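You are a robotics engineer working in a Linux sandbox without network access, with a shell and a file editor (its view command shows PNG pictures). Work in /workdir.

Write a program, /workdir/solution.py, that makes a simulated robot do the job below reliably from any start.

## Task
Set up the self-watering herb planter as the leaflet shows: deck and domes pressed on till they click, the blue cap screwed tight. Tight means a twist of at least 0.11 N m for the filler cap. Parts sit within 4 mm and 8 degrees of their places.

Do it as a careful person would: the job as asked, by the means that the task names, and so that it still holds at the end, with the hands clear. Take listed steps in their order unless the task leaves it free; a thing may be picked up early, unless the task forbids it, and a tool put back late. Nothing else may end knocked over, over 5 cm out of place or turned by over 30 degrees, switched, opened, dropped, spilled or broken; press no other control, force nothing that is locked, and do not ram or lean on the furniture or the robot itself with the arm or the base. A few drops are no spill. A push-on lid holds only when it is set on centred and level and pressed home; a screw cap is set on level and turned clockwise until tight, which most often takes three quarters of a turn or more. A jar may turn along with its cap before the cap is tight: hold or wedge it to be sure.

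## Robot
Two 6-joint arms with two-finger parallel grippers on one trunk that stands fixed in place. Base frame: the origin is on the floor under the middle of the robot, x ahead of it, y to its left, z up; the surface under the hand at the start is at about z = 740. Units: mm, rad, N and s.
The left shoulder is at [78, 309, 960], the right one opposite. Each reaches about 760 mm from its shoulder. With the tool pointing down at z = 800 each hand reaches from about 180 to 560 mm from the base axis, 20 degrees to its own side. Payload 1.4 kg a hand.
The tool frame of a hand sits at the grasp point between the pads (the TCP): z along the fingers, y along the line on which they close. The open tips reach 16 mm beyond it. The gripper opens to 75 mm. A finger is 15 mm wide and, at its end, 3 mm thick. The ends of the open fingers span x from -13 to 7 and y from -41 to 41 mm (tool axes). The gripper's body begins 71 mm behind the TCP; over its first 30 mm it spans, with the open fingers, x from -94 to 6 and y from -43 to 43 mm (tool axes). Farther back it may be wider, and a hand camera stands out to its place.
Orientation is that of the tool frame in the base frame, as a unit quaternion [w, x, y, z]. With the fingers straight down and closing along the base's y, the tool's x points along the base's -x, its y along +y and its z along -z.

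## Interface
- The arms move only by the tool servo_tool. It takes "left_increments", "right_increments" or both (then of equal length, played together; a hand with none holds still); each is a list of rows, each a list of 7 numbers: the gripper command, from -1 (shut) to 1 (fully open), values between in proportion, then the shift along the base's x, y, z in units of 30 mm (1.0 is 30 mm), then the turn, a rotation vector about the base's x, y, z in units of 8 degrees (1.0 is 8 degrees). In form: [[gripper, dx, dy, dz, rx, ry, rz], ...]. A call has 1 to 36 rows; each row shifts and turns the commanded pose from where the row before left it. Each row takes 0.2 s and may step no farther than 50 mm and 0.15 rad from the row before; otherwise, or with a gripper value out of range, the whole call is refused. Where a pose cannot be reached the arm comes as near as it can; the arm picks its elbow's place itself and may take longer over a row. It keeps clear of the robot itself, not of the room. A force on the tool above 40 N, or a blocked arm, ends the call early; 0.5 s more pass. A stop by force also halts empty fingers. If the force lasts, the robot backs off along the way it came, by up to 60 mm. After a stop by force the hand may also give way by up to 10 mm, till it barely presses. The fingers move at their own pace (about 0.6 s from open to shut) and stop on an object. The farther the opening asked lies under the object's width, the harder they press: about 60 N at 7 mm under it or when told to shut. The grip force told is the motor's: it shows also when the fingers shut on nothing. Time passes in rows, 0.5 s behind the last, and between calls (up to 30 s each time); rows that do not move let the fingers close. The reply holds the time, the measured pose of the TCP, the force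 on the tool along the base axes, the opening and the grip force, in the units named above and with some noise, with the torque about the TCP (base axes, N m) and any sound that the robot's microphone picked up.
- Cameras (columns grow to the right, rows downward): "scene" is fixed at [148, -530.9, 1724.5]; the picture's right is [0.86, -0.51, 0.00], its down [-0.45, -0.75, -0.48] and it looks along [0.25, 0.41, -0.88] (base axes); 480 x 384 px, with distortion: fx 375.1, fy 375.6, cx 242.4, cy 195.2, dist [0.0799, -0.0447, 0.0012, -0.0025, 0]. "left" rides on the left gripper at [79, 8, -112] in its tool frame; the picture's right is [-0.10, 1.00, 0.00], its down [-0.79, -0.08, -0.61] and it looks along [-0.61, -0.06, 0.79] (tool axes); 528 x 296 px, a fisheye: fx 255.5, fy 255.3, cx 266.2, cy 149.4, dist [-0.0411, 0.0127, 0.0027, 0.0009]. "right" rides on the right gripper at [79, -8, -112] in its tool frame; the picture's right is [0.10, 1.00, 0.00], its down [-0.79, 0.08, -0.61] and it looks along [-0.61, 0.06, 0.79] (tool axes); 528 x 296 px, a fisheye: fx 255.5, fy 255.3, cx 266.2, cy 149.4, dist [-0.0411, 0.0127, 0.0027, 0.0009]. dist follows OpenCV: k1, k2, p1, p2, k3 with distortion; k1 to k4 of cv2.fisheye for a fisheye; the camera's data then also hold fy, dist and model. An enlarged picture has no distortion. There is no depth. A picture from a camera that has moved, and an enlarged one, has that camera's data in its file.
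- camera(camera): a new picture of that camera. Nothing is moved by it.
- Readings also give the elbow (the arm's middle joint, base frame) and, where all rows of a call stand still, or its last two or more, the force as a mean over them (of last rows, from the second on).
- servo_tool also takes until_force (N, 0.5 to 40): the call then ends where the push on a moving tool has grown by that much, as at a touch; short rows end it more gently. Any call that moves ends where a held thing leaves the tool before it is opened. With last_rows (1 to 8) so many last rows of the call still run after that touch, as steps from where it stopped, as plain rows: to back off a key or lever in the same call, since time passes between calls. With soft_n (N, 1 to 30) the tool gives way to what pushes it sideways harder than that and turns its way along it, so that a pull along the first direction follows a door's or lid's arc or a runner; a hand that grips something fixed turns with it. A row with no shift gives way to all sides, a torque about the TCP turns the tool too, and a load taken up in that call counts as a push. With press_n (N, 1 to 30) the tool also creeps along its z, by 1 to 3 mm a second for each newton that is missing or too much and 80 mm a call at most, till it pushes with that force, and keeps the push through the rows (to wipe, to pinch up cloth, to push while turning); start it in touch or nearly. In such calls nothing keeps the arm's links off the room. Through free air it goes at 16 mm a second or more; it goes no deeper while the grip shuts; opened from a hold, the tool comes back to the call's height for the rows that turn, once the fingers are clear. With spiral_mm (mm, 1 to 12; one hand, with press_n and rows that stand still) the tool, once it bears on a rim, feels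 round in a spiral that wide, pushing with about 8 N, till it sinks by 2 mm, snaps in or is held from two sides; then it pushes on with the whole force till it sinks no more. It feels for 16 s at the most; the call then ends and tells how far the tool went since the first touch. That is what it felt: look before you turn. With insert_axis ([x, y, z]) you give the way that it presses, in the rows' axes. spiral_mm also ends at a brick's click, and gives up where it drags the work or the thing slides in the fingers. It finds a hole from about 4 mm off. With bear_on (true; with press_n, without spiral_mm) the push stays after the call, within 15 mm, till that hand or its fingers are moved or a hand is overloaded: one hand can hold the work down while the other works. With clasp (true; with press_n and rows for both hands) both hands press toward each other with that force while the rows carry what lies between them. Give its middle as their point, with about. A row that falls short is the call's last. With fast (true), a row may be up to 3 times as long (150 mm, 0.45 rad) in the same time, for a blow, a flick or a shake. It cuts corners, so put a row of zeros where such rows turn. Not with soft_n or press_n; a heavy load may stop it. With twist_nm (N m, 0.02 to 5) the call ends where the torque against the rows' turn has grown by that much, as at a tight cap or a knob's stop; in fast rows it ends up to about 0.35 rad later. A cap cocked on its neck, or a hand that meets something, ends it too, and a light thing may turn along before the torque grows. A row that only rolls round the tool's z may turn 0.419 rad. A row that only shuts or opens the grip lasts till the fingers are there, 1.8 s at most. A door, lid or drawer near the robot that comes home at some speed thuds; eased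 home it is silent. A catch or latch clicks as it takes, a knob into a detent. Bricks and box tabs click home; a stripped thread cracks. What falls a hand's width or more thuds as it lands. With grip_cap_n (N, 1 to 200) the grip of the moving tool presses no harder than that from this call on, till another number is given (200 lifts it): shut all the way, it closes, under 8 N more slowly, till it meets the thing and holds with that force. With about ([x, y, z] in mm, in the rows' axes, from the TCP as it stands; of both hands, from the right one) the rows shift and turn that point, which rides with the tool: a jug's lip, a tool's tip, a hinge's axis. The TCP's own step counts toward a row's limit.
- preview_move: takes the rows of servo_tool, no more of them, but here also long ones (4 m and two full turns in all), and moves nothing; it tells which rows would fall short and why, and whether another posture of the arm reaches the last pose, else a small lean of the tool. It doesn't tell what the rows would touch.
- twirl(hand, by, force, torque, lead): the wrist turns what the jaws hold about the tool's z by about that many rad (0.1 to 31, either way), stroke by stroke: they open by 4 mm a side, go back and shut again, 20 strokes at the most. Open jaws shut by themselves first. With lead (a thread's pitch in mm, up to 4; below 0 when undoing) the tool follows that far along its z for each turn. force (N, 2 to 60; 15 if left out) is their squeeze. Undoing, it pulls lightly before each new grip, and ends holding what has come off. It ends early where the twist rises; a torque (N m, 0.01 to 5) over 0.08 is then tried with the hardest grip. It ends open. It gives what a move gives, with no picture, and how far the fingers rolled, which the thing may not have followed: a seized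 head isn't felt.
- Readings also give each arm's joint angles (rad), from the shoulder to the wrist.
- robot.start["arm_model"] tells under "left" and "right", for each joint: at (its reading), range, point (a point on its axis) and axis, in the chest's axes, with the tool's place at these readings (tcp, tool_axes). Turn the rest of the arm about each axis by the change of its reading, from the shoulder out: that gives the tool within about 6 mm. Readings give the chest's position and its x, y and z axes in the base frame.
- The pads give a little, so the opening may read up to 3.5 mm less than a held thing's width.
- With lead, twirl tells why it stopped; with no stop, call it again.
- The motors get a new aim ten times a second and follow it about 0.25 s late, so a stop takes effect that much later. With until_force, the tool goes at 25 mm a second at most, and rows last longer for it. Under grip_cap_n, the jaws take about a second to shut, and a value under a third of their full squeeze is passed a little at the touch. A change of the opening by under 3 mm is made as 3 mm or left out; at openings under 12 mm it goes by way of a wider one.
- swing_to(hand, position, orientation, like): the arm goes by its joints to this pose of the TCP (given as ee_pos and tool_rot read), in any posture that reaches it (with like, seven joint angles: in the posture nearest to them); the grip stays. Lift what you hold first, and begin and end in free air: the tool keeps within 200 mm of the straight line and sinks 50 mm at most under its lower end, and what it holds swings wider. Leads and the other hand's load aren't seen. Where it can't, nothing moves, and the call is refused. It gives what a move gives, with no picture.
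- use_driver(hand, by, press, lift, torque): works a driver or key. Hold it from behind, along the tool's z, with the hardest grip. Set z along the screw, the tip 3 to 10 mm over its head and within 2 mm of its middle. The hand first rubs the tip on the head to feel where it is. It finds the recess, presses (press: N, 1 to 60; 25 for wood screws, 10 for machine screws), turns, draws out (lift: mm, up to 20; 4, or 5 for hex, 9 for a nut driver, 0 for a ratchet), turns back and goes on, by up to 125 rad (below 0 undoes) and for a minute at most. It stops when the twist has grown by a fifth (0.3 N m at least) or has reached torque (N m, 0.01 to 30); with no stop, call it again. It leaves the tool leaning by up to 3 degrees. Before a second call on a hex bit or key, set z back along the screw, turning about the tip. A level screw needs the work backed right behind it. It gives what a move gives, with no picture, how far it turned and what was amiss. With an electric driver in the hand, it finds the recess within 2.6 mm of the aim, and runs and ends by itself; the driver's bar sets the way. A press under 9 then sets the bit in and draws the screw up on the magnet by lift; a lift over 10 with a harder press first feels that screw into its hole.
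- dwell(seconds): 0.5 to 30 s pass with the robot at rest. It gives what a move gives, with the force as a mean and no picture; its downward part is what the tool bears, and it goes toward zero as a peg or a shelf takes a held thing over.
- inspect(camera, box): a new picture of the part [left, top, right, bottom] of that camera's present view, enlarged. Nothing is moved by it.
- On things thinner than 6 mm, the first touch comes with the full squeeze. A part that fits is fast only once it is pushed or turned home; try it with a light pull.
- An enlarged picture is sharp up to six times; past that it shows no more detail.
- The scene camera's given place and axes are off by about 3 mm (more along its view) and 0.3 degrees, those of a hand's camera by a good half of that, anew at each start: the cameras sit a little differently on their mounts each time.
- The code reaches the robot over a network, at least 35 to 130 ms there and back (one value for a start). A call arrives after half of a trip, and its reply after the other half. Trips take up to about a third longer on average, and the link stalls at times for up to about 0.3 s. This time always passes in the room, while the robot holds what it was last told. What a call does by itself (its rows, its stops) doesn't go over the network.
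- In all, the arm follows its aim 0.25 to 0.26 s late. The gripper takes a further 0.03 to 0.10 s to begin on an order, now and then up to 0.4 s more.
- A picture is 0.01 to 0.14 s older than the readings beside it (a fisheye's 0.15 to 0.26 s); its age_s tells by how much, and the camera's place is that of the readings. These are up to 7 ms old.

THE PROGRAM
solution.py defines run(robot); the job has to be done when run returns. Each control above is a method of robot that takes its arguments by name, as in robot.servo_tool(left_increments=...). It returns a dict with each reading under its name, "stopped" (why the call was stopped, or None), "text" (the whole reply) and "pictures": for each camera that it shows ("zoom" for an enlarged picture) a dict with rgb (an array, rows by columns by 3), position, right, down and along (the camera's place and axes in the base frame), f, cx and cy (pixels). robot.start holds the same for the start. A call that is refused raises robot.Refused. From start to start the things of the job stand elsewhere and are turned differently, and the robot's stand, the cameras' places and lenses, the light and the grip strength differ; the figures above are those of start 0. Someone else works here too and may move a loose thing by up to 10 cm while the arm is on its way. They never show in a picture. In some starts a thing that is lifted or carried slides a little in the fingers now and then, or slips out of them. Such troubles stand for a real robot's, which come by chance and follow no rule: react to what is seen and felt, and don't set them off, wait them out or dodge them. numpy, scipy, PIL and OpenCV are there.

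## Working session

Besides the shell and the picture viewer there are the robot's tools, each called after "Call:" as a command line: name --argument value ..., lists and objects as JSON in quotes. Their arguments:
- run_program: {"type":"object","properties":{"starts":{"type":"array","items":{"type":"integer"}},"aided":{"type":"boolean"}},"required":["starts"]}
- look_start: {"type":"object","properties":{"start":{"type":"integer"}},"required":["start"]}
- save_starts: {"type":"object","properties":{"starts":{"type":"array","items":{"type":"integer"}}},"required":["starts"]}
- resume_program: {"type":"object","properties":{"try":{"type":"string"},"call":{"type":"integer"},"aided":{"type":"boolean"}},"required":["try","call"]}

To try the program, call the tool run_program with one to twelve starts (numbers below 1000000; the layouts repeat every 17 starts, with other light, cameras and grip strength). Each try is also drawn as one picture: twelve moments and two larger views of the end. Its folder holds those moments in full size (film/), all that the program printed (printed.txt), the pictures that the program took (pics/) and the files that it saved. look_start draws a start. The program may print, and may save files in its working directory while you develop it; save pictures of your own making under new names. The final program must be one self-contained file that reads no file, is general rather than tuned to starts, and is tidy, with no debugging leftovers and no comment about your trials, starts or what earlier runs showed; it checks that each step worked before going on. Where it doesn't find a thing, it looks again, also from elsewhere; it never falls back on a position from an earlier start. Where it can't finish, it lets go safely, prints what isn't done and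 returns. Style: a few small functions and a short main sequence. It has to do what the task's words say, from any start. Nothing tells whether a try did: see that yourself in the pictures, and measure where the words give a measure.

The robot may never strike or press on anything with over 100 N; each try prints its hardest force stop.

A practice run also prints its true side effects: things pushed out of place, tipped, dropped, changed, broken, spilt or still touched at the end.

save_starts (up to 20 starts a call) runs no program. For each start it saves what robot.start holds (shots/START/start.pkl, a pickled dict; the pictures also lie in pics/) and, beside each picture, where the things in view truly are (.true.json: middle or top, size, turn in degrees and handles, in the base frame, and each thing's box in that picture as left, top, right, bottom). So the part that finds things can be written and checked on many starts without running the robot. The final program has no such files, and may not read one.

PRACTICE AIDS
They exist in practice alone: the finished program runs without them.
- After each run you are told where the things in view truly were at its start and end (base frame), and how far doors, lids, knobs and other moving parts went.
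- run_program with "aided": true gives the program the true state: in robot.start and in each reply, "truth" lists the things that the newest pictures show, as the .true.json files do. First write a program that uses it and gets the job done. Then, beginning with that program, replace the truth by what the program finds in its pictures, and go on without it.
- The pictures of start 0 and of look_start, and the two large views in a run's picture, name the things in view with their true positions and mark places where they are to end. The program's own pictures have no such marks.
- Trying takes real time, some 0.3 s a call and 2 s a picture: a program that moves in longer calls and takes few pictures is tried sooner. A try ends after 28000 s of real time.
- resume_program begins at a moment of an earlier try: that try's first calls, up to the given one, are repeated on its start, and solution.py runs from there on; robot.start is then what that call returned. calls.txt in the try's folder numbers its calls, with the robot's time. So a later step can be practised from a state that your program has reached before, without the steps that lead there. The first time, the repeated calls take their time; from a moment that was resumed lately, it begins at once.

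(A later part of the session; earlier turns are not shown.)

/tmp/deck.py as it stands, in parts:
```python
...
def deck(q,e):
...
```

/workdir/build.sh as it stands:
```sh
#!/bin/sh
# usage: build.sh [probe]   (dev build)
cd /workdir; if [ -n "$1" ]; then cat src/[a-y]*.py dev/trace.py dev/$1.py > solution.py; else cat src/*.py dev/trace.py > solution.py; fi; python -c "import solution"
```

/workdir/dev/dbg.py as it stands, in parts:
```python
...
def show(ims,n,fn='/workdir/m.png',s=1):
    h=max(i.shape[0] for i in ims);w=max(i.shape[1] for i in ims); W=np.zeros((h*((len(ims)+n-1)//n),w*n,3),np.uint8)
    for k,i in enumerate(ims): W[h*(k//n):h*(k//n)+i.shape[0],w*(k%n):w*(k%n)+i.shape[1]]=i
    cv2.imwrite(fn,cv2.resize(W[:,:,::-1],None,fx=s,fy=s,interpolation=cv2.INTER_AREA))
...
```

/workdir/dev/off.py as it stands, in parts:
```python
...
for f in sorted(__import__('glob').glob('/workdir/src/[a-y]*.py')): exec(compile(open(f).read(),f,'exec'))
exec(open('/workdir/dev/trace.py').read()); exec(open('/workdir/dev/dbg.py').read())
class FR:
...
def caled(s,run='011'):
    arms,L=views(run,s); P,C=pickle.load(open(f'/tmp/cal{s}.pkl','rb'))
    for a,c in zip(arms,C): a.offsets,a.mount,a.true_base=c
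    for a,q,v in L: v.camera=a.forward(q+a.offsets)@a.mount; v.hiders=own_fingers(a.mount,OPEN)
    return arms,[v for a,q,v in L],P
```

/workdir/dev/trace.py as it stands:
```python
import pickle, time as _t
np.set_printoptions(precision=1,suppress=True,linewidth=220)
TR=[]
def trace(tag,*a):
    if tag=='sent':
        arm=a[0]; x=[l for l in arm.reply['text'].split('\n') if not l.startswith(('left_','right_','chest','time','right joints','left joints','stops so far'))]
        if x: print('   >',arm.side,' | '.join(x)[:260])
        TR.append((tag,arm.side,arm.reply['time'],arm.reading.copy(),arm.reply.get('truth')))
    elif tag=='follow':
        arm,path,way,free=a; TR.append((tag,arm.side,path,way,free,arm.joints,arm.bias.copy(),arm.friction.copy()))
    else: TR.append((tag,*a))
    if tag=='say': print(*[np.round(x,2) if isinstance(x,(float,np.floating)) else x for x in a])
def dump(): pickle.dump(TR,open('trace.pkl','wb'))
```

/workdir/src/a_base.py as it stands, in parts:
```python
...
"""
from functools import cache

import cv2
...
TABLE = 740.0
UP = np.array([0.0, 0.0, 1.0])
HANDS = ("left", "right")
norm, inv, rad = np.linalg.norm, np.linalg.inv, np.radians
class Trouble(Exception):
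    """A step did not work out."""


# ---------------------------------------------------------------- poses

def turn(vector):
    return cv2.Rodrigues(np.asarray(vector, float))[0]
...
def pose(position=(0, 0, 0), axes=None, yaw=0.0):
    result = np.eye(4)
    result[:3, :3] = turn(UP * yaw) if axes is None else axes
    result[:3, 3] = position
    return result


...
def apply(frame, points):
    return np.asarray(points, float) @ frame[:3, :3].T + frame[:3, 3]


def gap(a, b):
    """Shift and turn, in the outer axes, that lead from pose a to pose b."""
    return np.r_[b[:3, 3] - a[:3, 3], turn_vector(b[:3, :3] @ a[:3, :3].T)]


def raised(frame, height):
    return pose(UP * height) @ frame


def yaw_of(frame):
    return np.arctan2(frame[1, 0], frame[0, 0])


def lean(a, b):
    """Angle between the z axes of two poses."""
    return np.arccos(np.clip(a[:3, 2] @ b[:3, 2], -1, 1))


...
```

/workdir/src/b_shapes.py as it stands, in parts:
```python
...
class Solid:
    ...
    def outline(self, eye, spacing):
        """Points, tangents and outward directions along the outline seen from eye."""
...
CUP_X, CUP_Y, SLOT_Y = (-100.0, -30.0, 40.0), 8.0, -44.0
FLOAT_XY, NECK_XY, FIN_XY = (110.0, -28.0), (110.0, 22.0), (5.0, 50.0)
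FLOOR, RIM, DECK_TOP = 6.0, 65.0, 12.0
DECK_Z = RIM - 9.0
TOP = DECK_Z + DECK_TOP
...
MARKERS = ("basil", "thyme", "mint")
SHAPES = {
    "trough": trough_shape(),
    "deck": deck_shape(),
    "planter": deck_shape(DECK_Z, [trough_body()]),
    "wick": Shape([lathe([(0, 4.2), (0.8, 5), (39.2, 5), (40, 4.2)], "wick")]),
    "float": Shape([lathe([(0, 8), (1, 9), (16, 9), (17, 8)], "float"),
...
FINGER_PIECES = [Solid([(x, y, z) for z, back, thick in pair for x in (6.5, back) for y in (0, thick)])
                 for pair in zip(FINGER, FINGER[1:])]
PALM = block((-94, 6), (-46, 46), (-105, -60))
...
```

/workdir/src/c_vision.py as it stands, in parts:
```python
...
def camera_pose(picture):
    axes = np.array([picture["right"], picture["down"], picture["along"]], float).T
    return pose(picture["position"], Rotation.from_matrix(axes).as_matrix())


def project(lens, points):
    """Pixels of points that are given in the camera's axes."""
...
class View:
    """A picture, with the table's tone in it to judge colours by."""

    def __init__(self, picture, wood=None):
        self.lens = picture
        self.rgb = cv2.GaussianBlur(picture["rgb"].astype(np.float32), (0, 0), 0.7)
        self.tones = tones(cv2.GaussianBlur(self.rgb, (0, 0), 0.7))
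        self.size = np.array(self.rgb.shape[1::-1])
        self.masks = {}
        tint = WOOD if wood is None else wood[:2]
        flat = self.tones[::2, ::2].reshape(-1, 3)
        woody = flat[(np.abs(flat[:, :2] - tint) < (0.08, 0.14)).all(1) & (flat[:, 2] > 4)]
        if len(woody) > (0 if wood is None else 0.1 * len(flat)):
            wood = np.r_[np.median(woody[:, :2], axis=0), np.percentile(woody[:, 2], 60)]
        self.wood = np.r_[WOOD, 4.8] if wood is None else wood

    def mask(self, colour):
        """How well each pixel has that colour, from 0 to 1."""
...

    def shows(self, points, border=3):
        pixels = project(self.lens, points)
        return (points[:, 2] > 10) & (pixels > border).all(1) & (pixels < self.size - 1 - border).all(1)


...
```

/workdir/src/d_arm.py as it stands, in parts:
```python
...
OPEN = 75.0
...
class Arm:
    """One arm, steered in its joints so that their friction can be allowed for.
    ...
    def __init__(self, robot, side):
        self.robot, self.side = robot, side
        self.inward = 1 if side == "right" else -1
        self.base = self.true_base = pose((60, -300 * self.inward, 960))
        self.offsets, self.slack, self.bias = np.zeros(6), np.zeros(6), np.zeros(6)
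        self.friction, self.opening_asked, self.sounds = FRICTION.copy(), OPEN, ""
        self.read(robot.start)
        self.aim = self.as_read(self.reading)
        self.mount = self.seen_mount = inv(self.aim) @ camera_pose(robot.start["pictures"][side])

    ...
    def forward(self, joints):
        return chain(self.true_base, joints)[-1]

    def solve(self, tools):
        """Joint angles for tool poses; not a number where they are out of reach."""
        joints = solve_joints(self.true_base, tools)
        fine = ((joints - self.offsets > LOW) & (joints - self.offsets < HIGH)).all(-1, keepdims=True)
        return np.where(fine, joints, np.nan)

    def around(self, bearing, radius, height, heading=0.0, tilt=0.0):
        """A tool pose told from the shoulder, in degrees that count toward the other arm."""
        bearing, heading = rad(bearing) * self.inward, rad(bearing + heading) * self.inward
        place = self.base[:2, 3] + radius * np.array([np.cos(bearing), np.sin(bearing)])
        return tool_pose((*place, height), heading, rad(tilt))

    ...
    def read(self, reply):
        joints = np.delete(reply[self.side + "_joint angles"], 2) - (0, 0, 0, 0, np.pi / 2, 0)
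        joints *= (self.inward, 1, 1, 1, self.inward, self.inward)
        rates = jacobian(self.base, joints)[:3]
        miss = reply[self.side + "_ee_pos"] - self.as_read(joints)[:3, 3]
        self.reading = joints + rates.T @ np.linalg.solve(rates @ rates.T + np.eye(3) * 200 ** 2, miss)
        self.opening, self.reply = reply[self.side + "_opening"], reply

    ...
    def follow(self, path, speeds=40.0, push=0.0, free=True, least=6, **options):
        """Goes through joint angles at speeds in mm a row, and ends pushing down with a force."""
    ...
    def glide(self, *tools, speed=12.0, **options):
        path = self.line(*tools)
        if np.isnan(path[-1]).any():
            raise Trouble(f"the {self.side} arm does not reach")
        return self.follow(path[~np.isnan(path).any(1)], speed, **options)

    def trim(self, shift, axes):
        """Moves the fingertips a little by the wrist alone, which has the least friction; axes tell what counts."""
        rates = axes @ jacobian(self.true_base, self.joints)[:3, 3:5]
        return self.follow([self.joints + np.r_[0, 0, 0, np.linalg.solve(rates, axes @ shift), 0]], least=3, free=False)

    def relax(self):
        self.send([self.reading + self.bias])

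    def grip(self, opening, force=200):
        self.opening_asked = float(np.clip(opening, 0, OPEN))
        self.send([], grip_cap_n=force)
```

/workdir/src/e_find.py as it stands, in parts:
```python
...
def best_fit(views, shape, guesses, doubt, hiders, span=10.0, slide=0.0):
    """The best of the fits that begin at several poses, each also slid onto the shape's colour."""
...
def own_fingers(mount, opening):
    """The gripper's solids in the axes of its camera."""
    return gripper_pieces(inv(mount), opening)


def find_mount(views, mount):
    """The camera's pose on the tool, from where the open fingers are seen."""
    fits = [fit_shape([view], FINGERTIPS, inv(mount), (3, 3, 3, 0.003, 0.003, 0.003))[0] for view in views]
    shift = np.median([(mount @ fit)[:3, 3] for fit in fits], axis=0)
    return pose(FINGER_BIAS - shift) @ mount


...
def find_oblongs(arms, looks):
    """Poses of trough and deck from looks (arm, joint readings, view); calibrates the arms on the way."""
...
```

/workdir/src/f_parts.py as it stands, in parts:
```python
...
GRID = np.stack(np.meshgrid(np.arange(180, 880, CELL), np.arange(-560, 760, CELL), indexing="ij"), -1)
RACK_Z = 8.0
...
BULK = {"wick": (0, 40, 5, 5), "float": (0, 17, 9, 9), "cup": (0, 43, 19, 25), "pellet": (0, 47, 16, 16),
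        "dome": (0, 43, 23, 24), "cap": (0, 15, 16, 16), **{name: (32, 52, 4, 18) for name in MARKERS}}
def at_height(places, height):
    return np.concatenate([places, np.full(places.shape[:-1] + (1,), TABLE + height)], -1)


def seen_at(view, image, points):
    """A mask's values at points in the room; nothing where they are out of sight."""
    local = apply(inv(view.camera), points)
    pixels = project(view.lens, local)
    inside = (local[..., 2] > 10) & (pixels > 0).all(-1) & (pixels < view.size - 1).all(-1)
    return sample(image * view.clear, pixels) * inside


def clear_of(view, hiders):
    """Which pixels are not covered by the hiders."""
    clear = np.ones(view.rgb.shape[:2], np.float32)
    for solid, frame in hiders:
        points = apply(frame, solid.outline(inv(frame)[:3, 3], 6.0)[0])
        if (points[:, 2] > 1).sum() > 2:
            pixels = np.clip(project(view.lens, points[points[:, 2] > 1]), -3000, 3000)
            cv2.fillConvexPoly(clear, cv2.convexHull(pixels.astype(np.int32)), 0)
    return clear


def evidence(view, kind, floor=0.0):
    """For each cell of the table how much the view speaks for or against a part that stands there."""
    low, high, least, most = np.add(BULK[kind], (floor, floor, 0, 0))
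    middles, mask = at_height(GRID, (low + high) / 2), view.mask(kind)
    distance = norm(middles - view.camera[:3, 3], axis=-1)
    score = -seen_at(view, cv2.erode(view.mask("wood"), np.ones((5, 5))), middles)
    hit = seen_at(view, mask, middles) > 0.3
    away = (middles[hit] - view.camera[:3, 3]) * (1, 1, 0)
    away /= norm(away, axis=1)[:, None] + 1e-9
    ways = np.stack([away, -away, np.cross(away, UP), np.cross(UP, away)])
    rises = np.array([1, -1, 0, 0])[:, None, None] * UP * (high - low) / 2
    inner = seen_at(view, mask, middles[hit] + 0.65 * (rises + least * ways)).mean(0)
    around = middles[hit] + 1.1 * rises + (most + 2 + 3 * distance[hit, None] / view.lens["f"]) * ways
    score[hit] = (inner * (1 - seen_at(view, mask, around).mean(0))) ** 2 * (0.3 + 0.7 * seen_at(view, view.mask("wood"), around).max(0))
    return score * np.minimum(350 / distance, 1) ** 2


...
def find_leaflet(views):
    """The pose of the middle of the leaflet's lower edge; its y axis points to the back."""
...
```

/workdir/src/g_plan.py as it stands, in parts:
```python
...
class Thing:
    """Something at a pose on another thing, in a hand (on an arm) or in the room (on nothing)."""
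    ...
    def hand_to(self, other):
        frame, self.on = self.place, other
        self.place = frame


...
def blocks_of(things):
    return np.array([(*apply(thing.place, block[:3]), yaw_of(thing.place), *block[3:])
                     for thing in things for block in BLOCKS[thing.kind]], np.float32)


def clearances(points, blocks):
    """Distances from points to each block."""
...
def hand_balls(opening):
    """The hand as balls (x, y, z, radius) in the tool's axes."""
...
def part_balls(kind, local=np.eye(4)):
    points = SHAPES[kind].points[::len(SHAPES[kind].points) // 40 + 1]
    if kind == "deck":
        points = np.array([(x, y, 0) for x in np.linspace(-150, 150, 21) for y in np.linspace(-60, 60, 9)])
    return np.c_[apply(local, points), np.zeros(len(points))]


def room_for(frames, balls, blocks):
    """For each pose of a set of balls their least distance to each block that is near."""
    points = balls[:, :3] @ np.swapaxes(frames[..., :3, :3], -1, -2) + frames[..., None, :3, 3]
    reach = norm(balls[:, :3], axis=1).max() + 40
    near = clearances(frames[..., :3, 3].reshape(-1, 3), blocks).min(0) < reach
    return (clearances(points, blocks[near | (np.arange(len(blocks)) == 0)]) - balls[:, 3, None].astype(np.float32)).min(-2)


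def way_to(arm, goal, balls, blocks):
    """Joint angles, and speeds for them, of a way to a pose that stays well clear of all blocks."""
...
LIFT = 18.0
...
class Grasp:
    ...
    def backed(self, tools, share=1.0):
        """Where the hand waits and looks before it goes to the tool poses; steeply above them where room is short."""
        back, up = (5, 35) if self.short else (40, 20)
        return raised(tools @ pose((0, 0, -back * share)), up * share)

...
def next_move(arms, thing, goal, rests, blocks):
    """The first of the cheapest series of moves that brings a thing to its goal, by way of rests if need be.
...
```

```bash
cd /workdir; cat > src/h_bench.py <<'E'


# ---------------------------------------------------------------- the bench

COUNTS = {"wick": 3, "float": 1, "cup": 3, "pellet": 3, "dome": 3, "cap": 1, **dict.fromkeys(MARKERS, 1)}
# Places to look from and to wait at, as Arm.around takes them.
LOOKOUTS = ((35, 330, 990, 0, 10), (40, 340, 940, 0, -22), (35, 440, 900, 0, 0), (28, 510, 910, 45, 25),
            (48, 510, 915, -45, 30), (40, 430, 900, -15, 42), (60, 430, 920, -65, 5), (10, 420, 900, 60, 10),
            (-5, 490, 920, 0, 22), (-5, 330, 930, 0, 0), (-5, 340, 930, 0, -25), (-35, 400, 930, 0, 10))
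PARKED = (-35, 290, 1000)
ROUGHLY, NEARLY = (15, 15, 6, 0.03, 0.03, 0.05), (4, 4, 3, 0.015, 0.015, 0.02)


def levelled(frame, height):
    return pose((*frame[:2, 3], height), yaw=yaw_of(frame))


class Bench:
    """The arms and all that is known of the table."""

    def __init__(self, robot):
        self.robot, self.arms = robot, [Arm(robot, side) for side in HANDS]
        self.things = [Thing("room", pose((0, 0, TABLE)))]
        self.trough = self.deck = self.wood = self.active = self.deck_home = None
        self.views, self.chance = [], np.random.default_rng(0)

    def loose(self, kind):
        return [thing for thing in self.things if thing.kind == kind and not thing.fitted]

    def held(self, arm):
        return [thing for thing in self.things if thing.on is arm]

    def blocks(self, *but):
        return blocks_of([thing for thing in self.things if thing.on not in self.arms and thing not in but])

    def travel(self, arm, goal):
        """Takes a hand through free air to a pose; the other one first gets out of the way."""
        if self.active not in (arm, None):
            self.park(self.active)
        self.active = arm
        balls = np.vstack([hand_balls(round(max(arm.opening, arm.opening_asked)))]
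                          + [part_balls(thing.kind, thing.local) for thing in self.held(arm)])
        for _ in range(3):
            if arm.follow(*way_to(arm, goal, balls, self.blocks())):
                return
        raise Trouble(f"the {arm.side} arm was stopped on its way")

    def park(self, arm):
        self.travel(arm, arm.around(*PARKED))
        self.active = None

    def look(self, arm, at=None):
        """A picture from a hand's camera, enlarged around some points if any are given."""
        if at is None:
            view = View(self.robot.camera(camera=arm.side)["pictures"][arm.side], self.wood)
            self.wood = view.wood
        else:
            pixels = project(arm.lens, apply(inv(arm.camera), at))
            half = np.clip(np.ptp(pixels, axis=0).max() / 2 + 14, 45, 140)
            size = np.array(arm.lens["rgb"].shape[1::-1])
            middle = np.clip((pixels.min(0) + pixels.max(0)) / 2, half, size - half)
            box = np.r_[middle - half, middle + half].round().astype(int).tolist()
            view = View(self.robot.inspect(camera=arm.side, box=box)["pictures"]["zoom"], self.wood, True)
        view.camera, view.hiders = arm.camera, own_fingers(arm.mount, arm.opening)
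        return view

    def look_at(self, arm, thing):
        return self.look(arm, apply(thing.place, SHAPES[thing.kind].points))

    def sight(self, views, thing, doubt, span=10.0, slide=0.0, least=0.5):
        """Corrects a thing's pose by pictures from one place; tells whether it was there."""
        camera, is_planter = views[0].camera, thing is self.trough and self.deck.on is thing
        hiders = views[0].hiders + [
            (solid, inv(camera) @ other.place) for other in self.things
            if other.kind in SHAPES and other is not thing and not (is_planter and other is self.deck)
            and norm(other.place[:3, 3] - thing.place[:3, 3]) < SHAPES[other.kind].radius + SHAPES[thing.kind].radius + 110
            for solid in SHAPES[other.kind].covers]
        shape = SHAPES["planter" if is_planter else thing.kind]
        guess = inv(camera) @ thing.place
        seen, share, _ = best_fit(views, shape, [guess], doubt, hiders, span, slide)
        trace("sighted", views, "planter" if is_planter else thing.kind, guess, seen, share, hiders, doubt, span, slide)  # DEV
        if share > least:
            thing.place = camera @ seen
        return share > least

    def look_round(self, scatter):
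        """Looks at the table from many places with each hand, never twice from quite the same."""
        looks = []
        for arm in self.arms:
            arm.opening_asked = OPEN
            for lookout in LOOKOUTS:
                goal = arm.around(*(lookout + scatter * self.chance.uniform((-8, -25, 0, -15, -8), (8, 0, 40, 15, 8))))
                if np.isfinite(arm.solve(goal)).all():
                    self.travel(arm, goal)
                    looks.append((arm, arm.reading - arm.slack, self.look(arm)))
                    trace("view", arm.side, arm.reading, arm.slack, arm.seen_mount, looks[-1][2].lens)  # DEV
        return looks

    def survey(self):
        """Finds trough, deck and leaflet, and on the way learns how far the arms' readings are off."""
        looks = []
        for arm in self.arms:
            self.park(arm)
        for attempt in range(3):
            looks += self.look_round(attempt)
            for arm in self.arms:
                arm.seen_mount = find_mount([view for by, _, view in looks if by is arm], arm.seen_mount)
            places = find_oblongs(self.arms, looks)
            if len(places) == 2:
                break
        else:
            raise Trouble("trough or deck is nowhere to be seen")
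        for arm, joints, view in looks:
            view.camera = arm.forward(joints + arm.offsets) @ arm.mount
        self.views = [view for _, _, view in looks]
        self.trough, self.deck = Thing("trough", places["trough"]), Thing("deck", places["deck"])
        self.deck_home = places["deck"]
        self.things += [self.trough, self.deck, Thing("leaflet", find_leaflet(self.views))]
        self.take_stock()
        self.things += [Thing("rack", raised(marker.place, -RACK_Z)) for kind in MARKERS for marker in self.loose(kind)]

    def take_stock(self):
        """Lists the loose parts that the latest pictures show."""
        free = table_top(self.views) & (clearances(at_height(GRID, 1), blocks_of(
            [thing for thing in self.things if thing.kind in ("trough", "deck", "leaflet")])).min(-1) > 3)
        self.things = [thing for thing in self.things if thing.kind not in COUNTS or thing.fitted]
        found = [(score, kind, place) for kind in COUNTS
                 for place, score in peaks(sum(evidence(view, kind) for view in self.views) * free, 2 * BULK[kind][3] + 8)]
        for score, kind, place in sorted(found, key=lambda item: -item[0]):
            taken = any(norm(thing.place[:2, 3] - place) < BULK[thing.kind][2] + BULK[kind][2]
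                        for thing in self.things if thing.kind in COUNTS)
            if not taken and sum(thing.kind == kind for thing in self.things) < COUNTS[kind]:
                self.things.append(Thing(kind, pose((*place, TABLE))))
                trace("stock", kind, place, score)  # DEV
        markers = [thing for kind in MARKERS for thing in self.loose(kind)]
        row = max((a.place[:2, 3] - b.place[:2, 3] for a in markers for b in markers), key=lambda way: -way[1], default=None)
        for marker in markers:
            marker.place = pose(marker.place[:3, 3] + UP * RACK_Z, yaw=np.arctan2(row[1], row[0]) if row.any() else -np.pi / 2)
            marker.mouth = 14.0

    def search(self):
        self.views = [view for _, _, view in self.look_round(1)]
        self.take_stock()
E
cat > src/i_handle.py <<'E'


# ---------------------------------------------------------------- taking and putting

SQUEEZE = {"deck": 200}


def spot_part(bench, arm, thing):
    """Finds a part that should be before the hand; tells whether it is where it was thought to be."""
    expected, view = thing.place, bench.look(arm)
    if thing.on is bench.deck:
        bench.sight([view], bench.deck, ROUGHLY, 14, 30)
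    found = bench.sight([view], thing, ROUGHLY, 12, 35)
    if not found and thing.kind in BULK:
        near = norm(GRID - expected[:2, 3], axis=-1) < 130
        for place, _ in peaks(evidence(view, thing.kind) * near, 20)[:3]:
            thing.place = pose((*place, expected[2, 3]), yaw=yaw_of(expected))
            others = [other for other in bench.loose(thing.kind) if other is not thing]
            if all(norm(other.place[:2, 3] - place) > 18 for other in others) and bench.sight([view], thing, ROUGHLY, 10):
                found = True
                break
    if not found:
        trace("say", "lost", thing.kind, expected[:3, 3])  # DEV
        thing.place = expected
        bench.search()
        return False
    if norm(thing.place[:2, 3] - expected[:2, 3]) > 18:
        trace("say", "moved", thing.kind, expected[:3, 3], thing.place[:3, 3])  # DEV
        thing.place = levelled(thing.place, expected[2, 3])
        return False
    if thing.kind != "deck":
        bench.sight([bench.look_at(arm, thing)], thing, NEARLY, 12)
    trace("say", "spot", thing.kind, gap(expected, thing.place) * (1, 1, 1, 57, 57, 57))  # DEV
    return True


def take(bench, thing, grasp):
    """Picks up a part; tells whether that worked."""
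    arm = grasp.arm
    arm.opening_asked = min(grasp.width + 20, OPEN)
    bench.travel(arm, grasp.backed(raised(thing.place @ grasp.hold, thing.mouth)))
    if not spot_part(bench, arm, thing):
        return False
    for attempt in range(3):
        goal = thing.place @ grasp.hold
        arm.glide(grasp.backed(goal, 0.35), goal)
        bench.sight([bench.look(arm) if thing.kind == "deck" else bench.look_at(arm, thing)], thing, NEARLY, 14)
        miss = (inv(arm.place) @ thing.place @ grasp.hold)[:3, 3]
        trace("say", "  at", attempt, miss)  # DEV
        if abs(miss[2]) < 2.5 and norm(miss[:2]) < 4:
            break
    if norm(miss[:2]) > 0.8:
        arm.trim(arm.place[:3, :3] @ miss, arm.place[:3, :2].T)
    arm.grip(0, SQUEEZE.get(thing.kind, 20))
    trace("say", "  grip", arm.opening, arm.reply[arm.side + "_gripper_force"], (inv(arm.place) @ thing.place @ grasp.hold)[:3, 3])  # DEV
    if not -4.5 < arm.opening - grasp.width < 3:
        let_go(arm, grasp)
        return False
    thing.hand_to(arm)
    thing.local[1, 3] -= (thing.local @ grasp.hold)[1, 3]
    arm.glide(raised(arm.place, thing.mouth + LIFT))
    return True


def let_go(arm, grasp, mouth=0.0):
    arm.relax()
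    arm.grip(max(arm.opening, grasp.width) + 9)
    arm.glide(grasp.backed(raised(arm.place, mouth), 0.3), grasp.backed(raised(arm.place, mouth)))


def see_both(bench, arm, thing, spot, first):
    """Looks at the held part and at what it is to go onto."""
    if arm.opening < 2:
        raise Dropped
    wide = bench.look(arm)
    views = [wide] if thing.kind == "deck" else [bench.look_at(arm, thing)]
    if not bench.sight(views, thing, (2, 2, 2.5, 0.04, 0.04, 0.02), 14):
        if not bench.sight(views, thing, (8, 8, 10, 0.25, 0.25, 0.05), 30, 40):
            trace("say", "  held not seen")  # DEV
    base = spot.on
    if base is not None:
        root = base if base.on is None else bench.trough
        if first:
            root.place = levelled(root.place, TABLE)
        if not bench.sight([wide], root, ROUGHLY if first else NEARLY, 14 if first else 8, 35 * first):
            trace("say", "  base not seen")  # DEV
        if base is not root and not first:
            bench.sight(views, base, (1.5, 1.5, 1, 0.01, 0.01, 0.01), 8)


def put(bench, thing, grasp, spot):
    """Sets the held part down on a spot, or into it; tells whether it went all the way."""
    arm = grasp.arm

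    def over(height):
        return raised(spot.place, height) @ inv(thing.local)

    def miss():
        return (inv(spot.place) @ thing.place)[:3, 3]

    bench.travel(arm, grasp.backed(over(spot.mouth), 0.8))
    see_both(bench, arm, thing, spot, True)
    trace("say", "  held", gap(inv(grasp.hold), thing.local) * (1, 1, 1, 57, 57, 57))  # DEV
    for attempt in range(4):
        arm.glide(over(spot.mouth + LIFT), over(spot.mouth + 5), speed=9)
        for _ in range(3):
            before = miss()
            see_both(bench, arm, thing, spot, False)
            trace("say", "  over", before, miss(), np.degrees(lean(spot.place, thing.place)))  # DEV
            if norm(miss()[:2]) > 0.6:
                arm.trim(-spot.place[:3, :3] @ miss(), spot.place[:3, :2].T)
            if norm(before - miss()) < 2.5 or spot.mouth == 0:
                break
        arm.glide(over(0), speed=5, push=4.0)
        trace("say", "  down", miss())  # DEV
        if miss()[2] < 2.5 or spot.mouth == 0:
            break
    thing.on, thing.local, thing.mouth = spot.on, spot.local, spot.mouth
    let_go(arm, grasp)


def bring(bench, kind, goal):
    """Brings a part of that kind to its goal, setting it down on the way where one grasp will not do."""
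    thing = None
    for _ in range(10):
        if thing not in bench.things:
            if not bench.loose(kind):
                bench.search()
                continue
            thing = min(bench.loose(kind), key=lambda other: norm(other.place[:2, 3] - goal.place[:2, 3]))
        grasp, spot = next_move(bench.arms, thing, goal, rests_for(bench, thing), bench.blocks(thing))
        trace("say", "==", kind, thing.place[:3, 3], grasp.arm.side, round(np.degrees(grasp.tilt)), grasp.width, "to", spot.place[:3, 3], TR[-1][2])  # DEV
        try:
            if take(bench, thing, grasp):
                put(bench, thing, grasp, spot)
                if spot is goal:
                    return thing
        except Dropped:
            trace("say", "DROPPED")  # DEV
            bench.things.remove(thing)
            bench.search()
    raise Trouble(f"the {kind} would not go to its place")


def rests_for(bench, thing):
    """Where a part may be set down for a new grasp."""
    kind, home = thing.kind, bench.deck_home
    if kind == "deck":
        spots = [Thing(kind, pose((x, y, 0)) @ home @ pose(yaw=rad(angle + end)))
                 for x in (0, 25) for y in (0, 40) for angle in (-24, -12, 0, 12, 24) for end in (0, 180)]
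    elif kind in MARKERS:
        spots = [Thing(kind, pose((x, SLOT_Y, TOP), yaw=end), bench.trough, 14.0) for x in CUP_X for end in (0, np.pi)]
    elif bench.deck.fitted:
        spots = [Thing(kind, home @ pose((x, y, 0))) for x in (-120, -60, 0, 60, 120) for y in (-30, 30)]
    else:
        spots = [Thing(kind, pose((x, y, DECK_TOP)), bench.deck)
                 for x, y in ((-65, -22), (5, -22), (75, -15), (78, 30), (-65, 38), (-133, 30), (-133, -25))]
    others = blocks_of([other for other in bench.things if other is not thing and other.kind != "room"
                        and (other.kind not in ("trough", "deck") or kind == "deck")])
    return [spot for spot in spots if room_for(spot.place[None], part_balls(kind), others).min() > 8]
E
cat > src/z_main.py <<'E'


# ---------------------------------------------------------------- the job

def fit(bench, kind, position, mouth, on=None):
    thing = bring(bench, kind, Thing(kind, pose(position), on or bench.trough, mouth))
    thing.fitted = True
    return thing


def run(robot):
    bench = Bench(robot)
    try:
        bench.survey()
        for x in CUP_X:
            fit(bench, "wick", (x, CUP_Y, FLOOR), 14)
        fit(bench, "float", (*FLOAT_XY, FLOOR), 22)
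        fit(bench, "deck", (0, 0, DECK_Z), 23)
        bench.park(bench.active)
    except Trouble as trouble:
        print("Not done:", trouble)
    finally:  # DEV
        dump()  # DEV
E
python - <<'E'
s=open('src/a_base.py').read()
s=s.replace('''    """A step did not work out."""
''','''    """A step did not work out."""


class Dropped(Trouble):
    """A part is no longer in the hand."""
''')
open('src/a_base.py','w').write(s)
s=open('src/d_arm.py').read()
s=s.replace('''        self.mount = self.seen_mount = inv(self.aim) @ camera_pose(robot.start["pictures"][side])''','''        self.lens = robot.start["pictures"][side]
        self.mount = self.seen_mount = inv(self.aim) @ camera_pose(self.lens)''')
open('src/d_arm.py','w').write(s)
s=open('src/c_vision.py').read()
s=s.replace("def __init__(self, picture, wood=None):","def __init__(self, picture, wood=None, enlarged=False):")
s=s.replace("if len(woody) > (0 if wood is None else 0.1 * len(flat)):","if len(woody) > (0 if wood is None else 0.1 * len(flat)) and not enlarged:")
s=s.replace("        self.masks = {}\n","        self.masks, self.camera, self.hiders = {}, None, []\n")
s=s.replace('''    def shows(self''','''    @cached_property
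    def clear(self):
        """Which pixels are not covered by the hiders."""
        clear = np.ones(self.rgb.shape[:2], np.float32)
        for solid, frame in self.hiders:
            points = apply(frame, solid.outline(inv(frame)[:3, 3], 6.0)[0])
            if (points[:, 2] > 1).sum() > 2:
                pixels = np.clip(project(self.lens, points[points[:, 2] > 1]), -3000, 3000)
                cv2.fillConvexPoly(clear, cv2.convexHull(pixels.astype(np.int32)), 0)
        return clear

    def shows(self''')
open('src/c_vision.py','w').write(s)
s=open('src/a_base.py').read().replace("import cache\n","import cache, cached_property\n"); open('src/a_base.py','w').write(s)
s=open('src/f_parts.py').read()
a=s.index("def clear_of"); b=s.index("def evidence")
s=s[:a]+'''def table_top(views):
    """Which cells lie on the table."""
    wood = sum(seen_at(view, view.mask("wood"), at_height(GRID, 0)) for view in views) > 1.5
    _, labels, stats, _ = cv2.connectedComponentsWithStats(wood.astype(np.uint8))
    cells = np.argwhere(labels == 1 + stats[1:, cv2.CC_STAT_AREA].argmax())[:, ::-1].astype(np.int32)
    return cv2.fillConvexPoly(np.zeros(wood.shape, np.uint8), cv2.convexHull(cells), 1) > 0


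'''+s[b:]
open('src/f_parts.py','w').write(s)
s=open('dev/trace.py').read()
s=s.replace("    else: TR.append((tag,*a))","""    elif tag=='sighted':
        views,kind,guess,seen,share,hiders,doubt,span,slide=a
        names={id(so):(k,i) for k,sh in SHAPES.items() for i,so in enumerate(sh.covers)}; names.update({id(so):('f',i) for i,so in enumerate(FINGER_PIECES+[PALM])})
        for v in views:
            if not hasattr(v,'n'): v.n=len(PICS); PICS.append((dict(v.lens,rgb=cv2.imencode('.png',v.lens['rgb'])[1]),v.wood,v.camera))
        TR.append((tag,[v.n for v in views],kind,guess,seen,share,[(names[id(so)],f) for so,f in hiders],doubt,span,slide))
        print(f'      ~{views[0].n} {kind} {share:.2f}',gap(np.eye(4),inv(guess)@seen)*(1,1,1,57,57,57))
    else: TR.append((tag,*a))""").replace("TR=[]","TR=[]; PICS=[]").replace("def dump(): pickle.dump(TR,open('trace.pkl','wb'))","def dump(): pickle.dump(TR,open('trace.pkl','wb')); pickle.dump(PICS,open('pics.pkl','wb')); print('.\\n'*1000)")
open('dev/trace.py','w').write(s)
E
cat > /tmp/sv.py <<'E'
exec(open('/workdir/dev/off.py').read())
for s in (0,3,32):
    arms,V,P=caled(s); b=Bench(FR); b.arms=arms; b.views=V; b.trough,b.deck=Thing('trough',P['trough']),Thing('deck',P['deck']); b.deck_home=P['deck']
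    b.things+=[b.trough,b.deck,Thing('leaflet',find_leaflet(V))]; TR.clear(); b.take_stock(); print([(t[1],*t[2].astype(int).tolist(),round(float(t[3]),1)) for t in TR])
    th=b.loose('wick')[0]; g,sp=next_move(arms,th,Thing('wick',pose((-100,8,6)),b.trough,14),rests_for(b,th),b.blocks(th)); print(len(rests_for(b,th)),len(rests_for(b,b.deck)))
    p,v=way_to(g.arm,g.backed(th.place@g.hold),hand_balls(30),b.blocks()); print(len(p),len(v),TR[-1])
E
OMP_NUM_THREADS=1 python /tmp/sv.py; ./build.sh
```

```text
[('thyme', 544, -232, 6.6), ('mint', 540, -300, 6.4), ('pellet', 552, 268, 5.9), ('pellet', 644, 264, 4.4), ('pellet', 532, 356, 4.4), ('basil', 544, -372, 3.9), ('cup', 360, 316, 3.6), ('dome', 676, 456, 3.2), ('dome', 516, 436, 3.1), ('dome', 396, 528, 2.6), ('cup', 484, 552, 2.5), ('wick', 472, -260, 2.4), ('cap', 696, -308, 2.4), ('wick', 664, -264, 2.1), ('cup', 416, 416, 2.1), ('float', 596, -248, 1.3), ('wick', 308, -328, 0.8)]
7 28
15 15 ('way', 0)
[('mint', 556, -288, 7.4), ('thyme', 548, -216, 7.0), ('dome', 528, 284, 5.5), ('cup', 420, 256, 4.5), ('cup', 660, 260, 4.3), ('cup', 632, 380, 3.5), ('basil', 564, -356, 3.4), ('dome', 448, 488, 3.0), ('dome', 388, 376, 2.8), ('wick', 420, -168, 2.8), ('wick', 508, -156, 2.6), ('float', 428, -240, 2.5), ('cap', 368, -364, 2.4), ('wick', 268, -204, 2.2), ('pellet', 740, 492, 1.2), ('pellet', 352, 472, 1.1), ('pellet', 280, 328, 0.7)]
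7 4
19 19 ('way', 0)
[('cup', 404, 220, 7.0), ('pellet', 556, 308, 6.3), ('pellet', 460, 144, 6.1), ('thyme', 516, -288, 5.8), ('dome', 576, 388, 5.0), ('mint', 536, -352, 4.7), ('cup', 580, 132, 4.0), ('dome', 400, 332, 3.6), ('basil', 556, -420, 3.1), ('pellet', 604, -40, 2.5), ('dome', 436, 448, 2.5), ('cup', 324, 388, 2.1), ('cap', 600, -212, 2.0), ('float', 424, -292, 1.9), ('wick', 468, -380, 1.3), ('wick', 644, -408, 1.3), ('wick', 392, -424, 1.2)]
7 12
22 22 ('way', 0)
```

```bash
cd /workdir; python - <<'E'
s=open('dev/trace.py').read()
s=s.replace("; print('.\\n'*1000)","").replace("print(","plog(")
s=s.replace("TR=[]; PICS=[]","TR=[]; PICS=[]; LOG=[]\ndef plog(*a): LOG.append(' '.join(map(str,a)))")
s=s.replace("def dump(): ","def dump(): open('log.txt','w').write('\\n'.join(LOG)+'\\n'); ")
s=s.replace("    if tag=='say'","    if tag=='way' and a[0]<-1: plog('   way',round(float(a[0]),1))\n    if tag=='stock': plog('   stock',a[0],a[1],round(float(a[2]),1))\n    if tag=='say'")
open('dev/trace.py','w').write(s)
E
./build.sh
```

```text
(no output)
```

Call:
run_program --starts '[0,3,11]'

```text
start 0: the program ran to its end; ended at 394 s after 227 calls; force stops 0; side effects: none; picture: runs/013_start0/film.png
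truly, at the start (base frame, mm): planter trough middle [543.0, 39.0, 772.0], turned -106.0 degrees; clay wick middle [308.0, -324.0, 760.0], turned 63.0 degrees; plant cup middle [409.0, 415.0, 761.0], turned 84.0 degrees; peat pellet middle [530.0, 359.0, 763.0], turned 117.0 degrees; basil marker middle [543.0, -365.0, 770.0], turned -90.0 degrees; clay wick middle [472.0, -254.0, 760.0], turned -119.0 degrees; plant cup middle [357.0, 317.0, 761.0], turned -156.0 degrees; peat pellet middle [639.0, 270.0, 763.0], turned -61.0 degrees; thyme marker middle [544.0, -225.0, 770.0], turned -90.0 degrees; clay wick middle [662.0, -257.0, 760.0], turned -66.0 degrees; plant cup middle [477.0, 551.0, 761.0], turned 159.0 degrees; peat pellet middle [549.0, 273.0, 763.0], turned -149.0 degrees; mint marker middle [543.0, -295.0, 770.0], turned -90.0 degrees; level float middle [593.0, -240.0, 781.0], turned -116.0 degrees; planter deck middle [348.0, 63.0, 757.0], turned -92.0 degrees; seed dome middle [394.0, 535.0, 762.0], turned 18.0 degrees
truly, at the end (base frame, mm): planter trough middle [543.0, 39.0, 772.0], turned -106.0 degrees; clay wick middle [540.0, -2.0, 766.0], turned 145.0 degrees; plant cup middle [409.0, 415.0, 761.0], turned 84.0 degrees; peat pellet middle [530.0, 359.0, 763.0], turned 117.0 degrees; basil marker middle [543.0, -365.0, 770.0], turned -90.0 degrees; clay wick middle [559.0, 66.0, 766.0], turned -98.0 degrees; plant cup middle [357.0, 317.0, 761.0], turned -156.0 degrees; peat pellet middle [639.0, 270.0, 763.0], turned -61.0 degrees; thyme marker middle [544.0, -225.0, 770.0], turned -90.0 degrees; plant cup middle [477.0, 551.0, 761.0], turned 159.0 degrees; peat pellet middle [549.0, 273.0, 763.0], turned -149.0 degrees; mint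 marker middle [543.0, -295.0, 770.0], turned -90.0 degrees; level float middle [486.0, -59.0, 787.0], turned -105.0 degrees; planter deck middle [543.0, 39.0, 816.0], turned -106.0 degrees; seed dome middle [394.0, 535.0, 762.0], turned 18.0 degrees; seed dome middle [514.0, 440.0, 762.0], turned 92.0 degrees

start 3: the program ran to its end; ended at 340 s after 178 calls; force stops 0; side effects: none; picture: runs/013_start3/film.png
truly, at the start (base frame, mm): planter trough middle [521.0, 26.0, 772.0], turned 86.0 degrees; clay wick middle [422.0, -161.0, 760.0], turned -103.0 degrees; plant cup middle [657.0, 268.0, 761.0], turned -19.0 degrees; peat pellet middle [348.0, 468.0, 763.0], turned -45.0 degrees; basil marker middle [574.0, -352.0, 770.0], turned -82.0 degrees; clay wick middle [511.0, -152.0, 760.0], turned -88.0 degrees; plant cup middle [417.0, 258.0, 761.0], turned -152.0 degrees; peat pellet middle [732.0, 499.0, 763.0], turned -38.0 degrees; thyme marker middle [555.0, -213.0, 770.0], turned -82.0 degrees; clay wick middle [269.0, -199.0, 760.0], turned 131.0 degrees; plant cup middle [626.0, 385.0, 761.0], turned 91.0 degrees; peat pellet middle [281.0, 333.0, 763.0], turned 122.0 degrees; mint marker middle [564.0, -282.0, 770.0], turned -82.0 degrees; level float middle [431.0, -234.0, 781.0], turned -100.0 degrees; planter deck middle [362.0, 52.0, 757.0], turned -89.0 degrees; seed dome middle [528.0, 291.0, 762.0], turned -165.0 degrees
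truly, at the end (base frame, mm): planter trough middle [521.0, 26.0, 772.0], turned 86.0 degrees; clay wick middle [511.0, -4.0, 766.0], turned -97.0 degrees; plant cup middle [657.0, 268.0, 761.0], turned -19.0 degrees; peat pellet middle [348.0, 468.0, 763.0], turned -45.0 degrees; basil marker middle [574.0, -352.0, 770.0], turned -82.0 degrees; clay wick middle [506.0, -74.0, 766.0], turned 168.0 degrees; plant cup middle [417.0, 258.0, 761.0], turned -152.0 degrees; peat pellet middle [732.0, 499.0, 763.0], turned -38.0 degrees; thyme marker middle [555.0, -213.0, 770.0], turned -82.0 degrees; plant cup middle [626.0, 385.0, 761.0], turned 91.0 degrees; peat pellet middle [281.0, 333.0, 763.0], turned 122.0 degrees; mint marker middle [564.0, -282.0, 770.0], turned -82.0 degrees; level float middle [556.0, 134.0, 787.0], turned -55.0 degrees; planter deck middle [522.0, 29.0, 819.0], turned 86.0 degrees; seed dome middle [528.0, 291.0, 762.0], turned -165.0 degrees; seed dome middle [387.0, 381.0, 762.0], turned -113.0 degrees

start 11: the program ran to its end; ended at 359 s after 205 calls; force stops 0; side effects: none; picture: runs/013_start11/film.png
truly, at the start (base frame, mm): planter trough middle [515.0, 41.0, 772.0], turned -94.0 degrees; clay wick middle [440.0, -362.0, 760.0], turned -179.0 degrees; plant cup middle [738.0, 410.0, 761.0], turned 62.0 degrees; peat pellet middle [318.0, 373.0, 763.0], turned -133.0 degrees; basil marker middle [624.0, -306.0, 770.0], turned -91.0 degrees; clay wick middle [282.0, -136.0, 760.0], turned 171.0 degrees; plant cup middle [562.0, 270.0, 761.0], turned 87.0 degrees; peat pellet middle [347.0, 313.0, 763.0], turned -26.0 degrees; thyme marker middle [626.0, -166.0, 770.0], turned -91.0 degrees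; clay wick middle [612.0, -79.0, 760.0], turned 110.0 degrees; plant cup middle [552.0, 542.0, 761.0], turned 172.0 degrees; peat pellet middle [429.0, 255.0, 763.0], turned 70.0 degrees; mint marker middle [625.0, -236.0, 770.0], turned -91.0 degrees; level float middle [536.0, -198.0, 781.0], turned -96.0 degrees; planter deck middle [349.0, 66.0, 757.0], turned -93.0 degrees; seed dome middle [451.0, 359.0, 762.0], turned -169.0 degrees
truly, at the end (base frame, mm): planter trough middle [515.0, 41.0, 772.0], turned -94.0 degrees; clay wick middle [520.0, 0.0, 766.0], turned -131.0 degrees; plant cup middle [738.0, 410.0, 761.0], turned 62.0 degrees; peat pellet middle [318.0, 373.0, 763.0], turned -133.0 degrees; basil marker middle [624.0, -306.0, 770.0], turned -91.0 degrees; plant cup middle [562.0, 270.0, 761.0], turned 87.0 degrees; peat pellet middle [347.0, 313.0, 763.0], turned -26.0 degrees; thyme marker middle [626.0, -166.0, 770.0], turned -91.0 degrees; plant cup middle [552.0, 542.0, 761.0], turned 172.0 degrees; peat pellet middle [429.0, 255.0, 763.0], turned 70.0 degrees; mint marker middle [625.0, -236.0, 770.0], turned -91.0 degrees; level float middle [484.0, -67.0, 788.0], turned -81.0 degrees; planter deck middle [525.0, 41.0, 815.0], turned -94.0 degrees; seed dome middle [451.0, 359.0, 762.0], turned -169.0 degrees; seed dome middle [360.0, 469.0, 762.0], turned 133.0 degrees; seed dome middle [463.0, 576.0, 762.0], turned 56.0 degrees
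```

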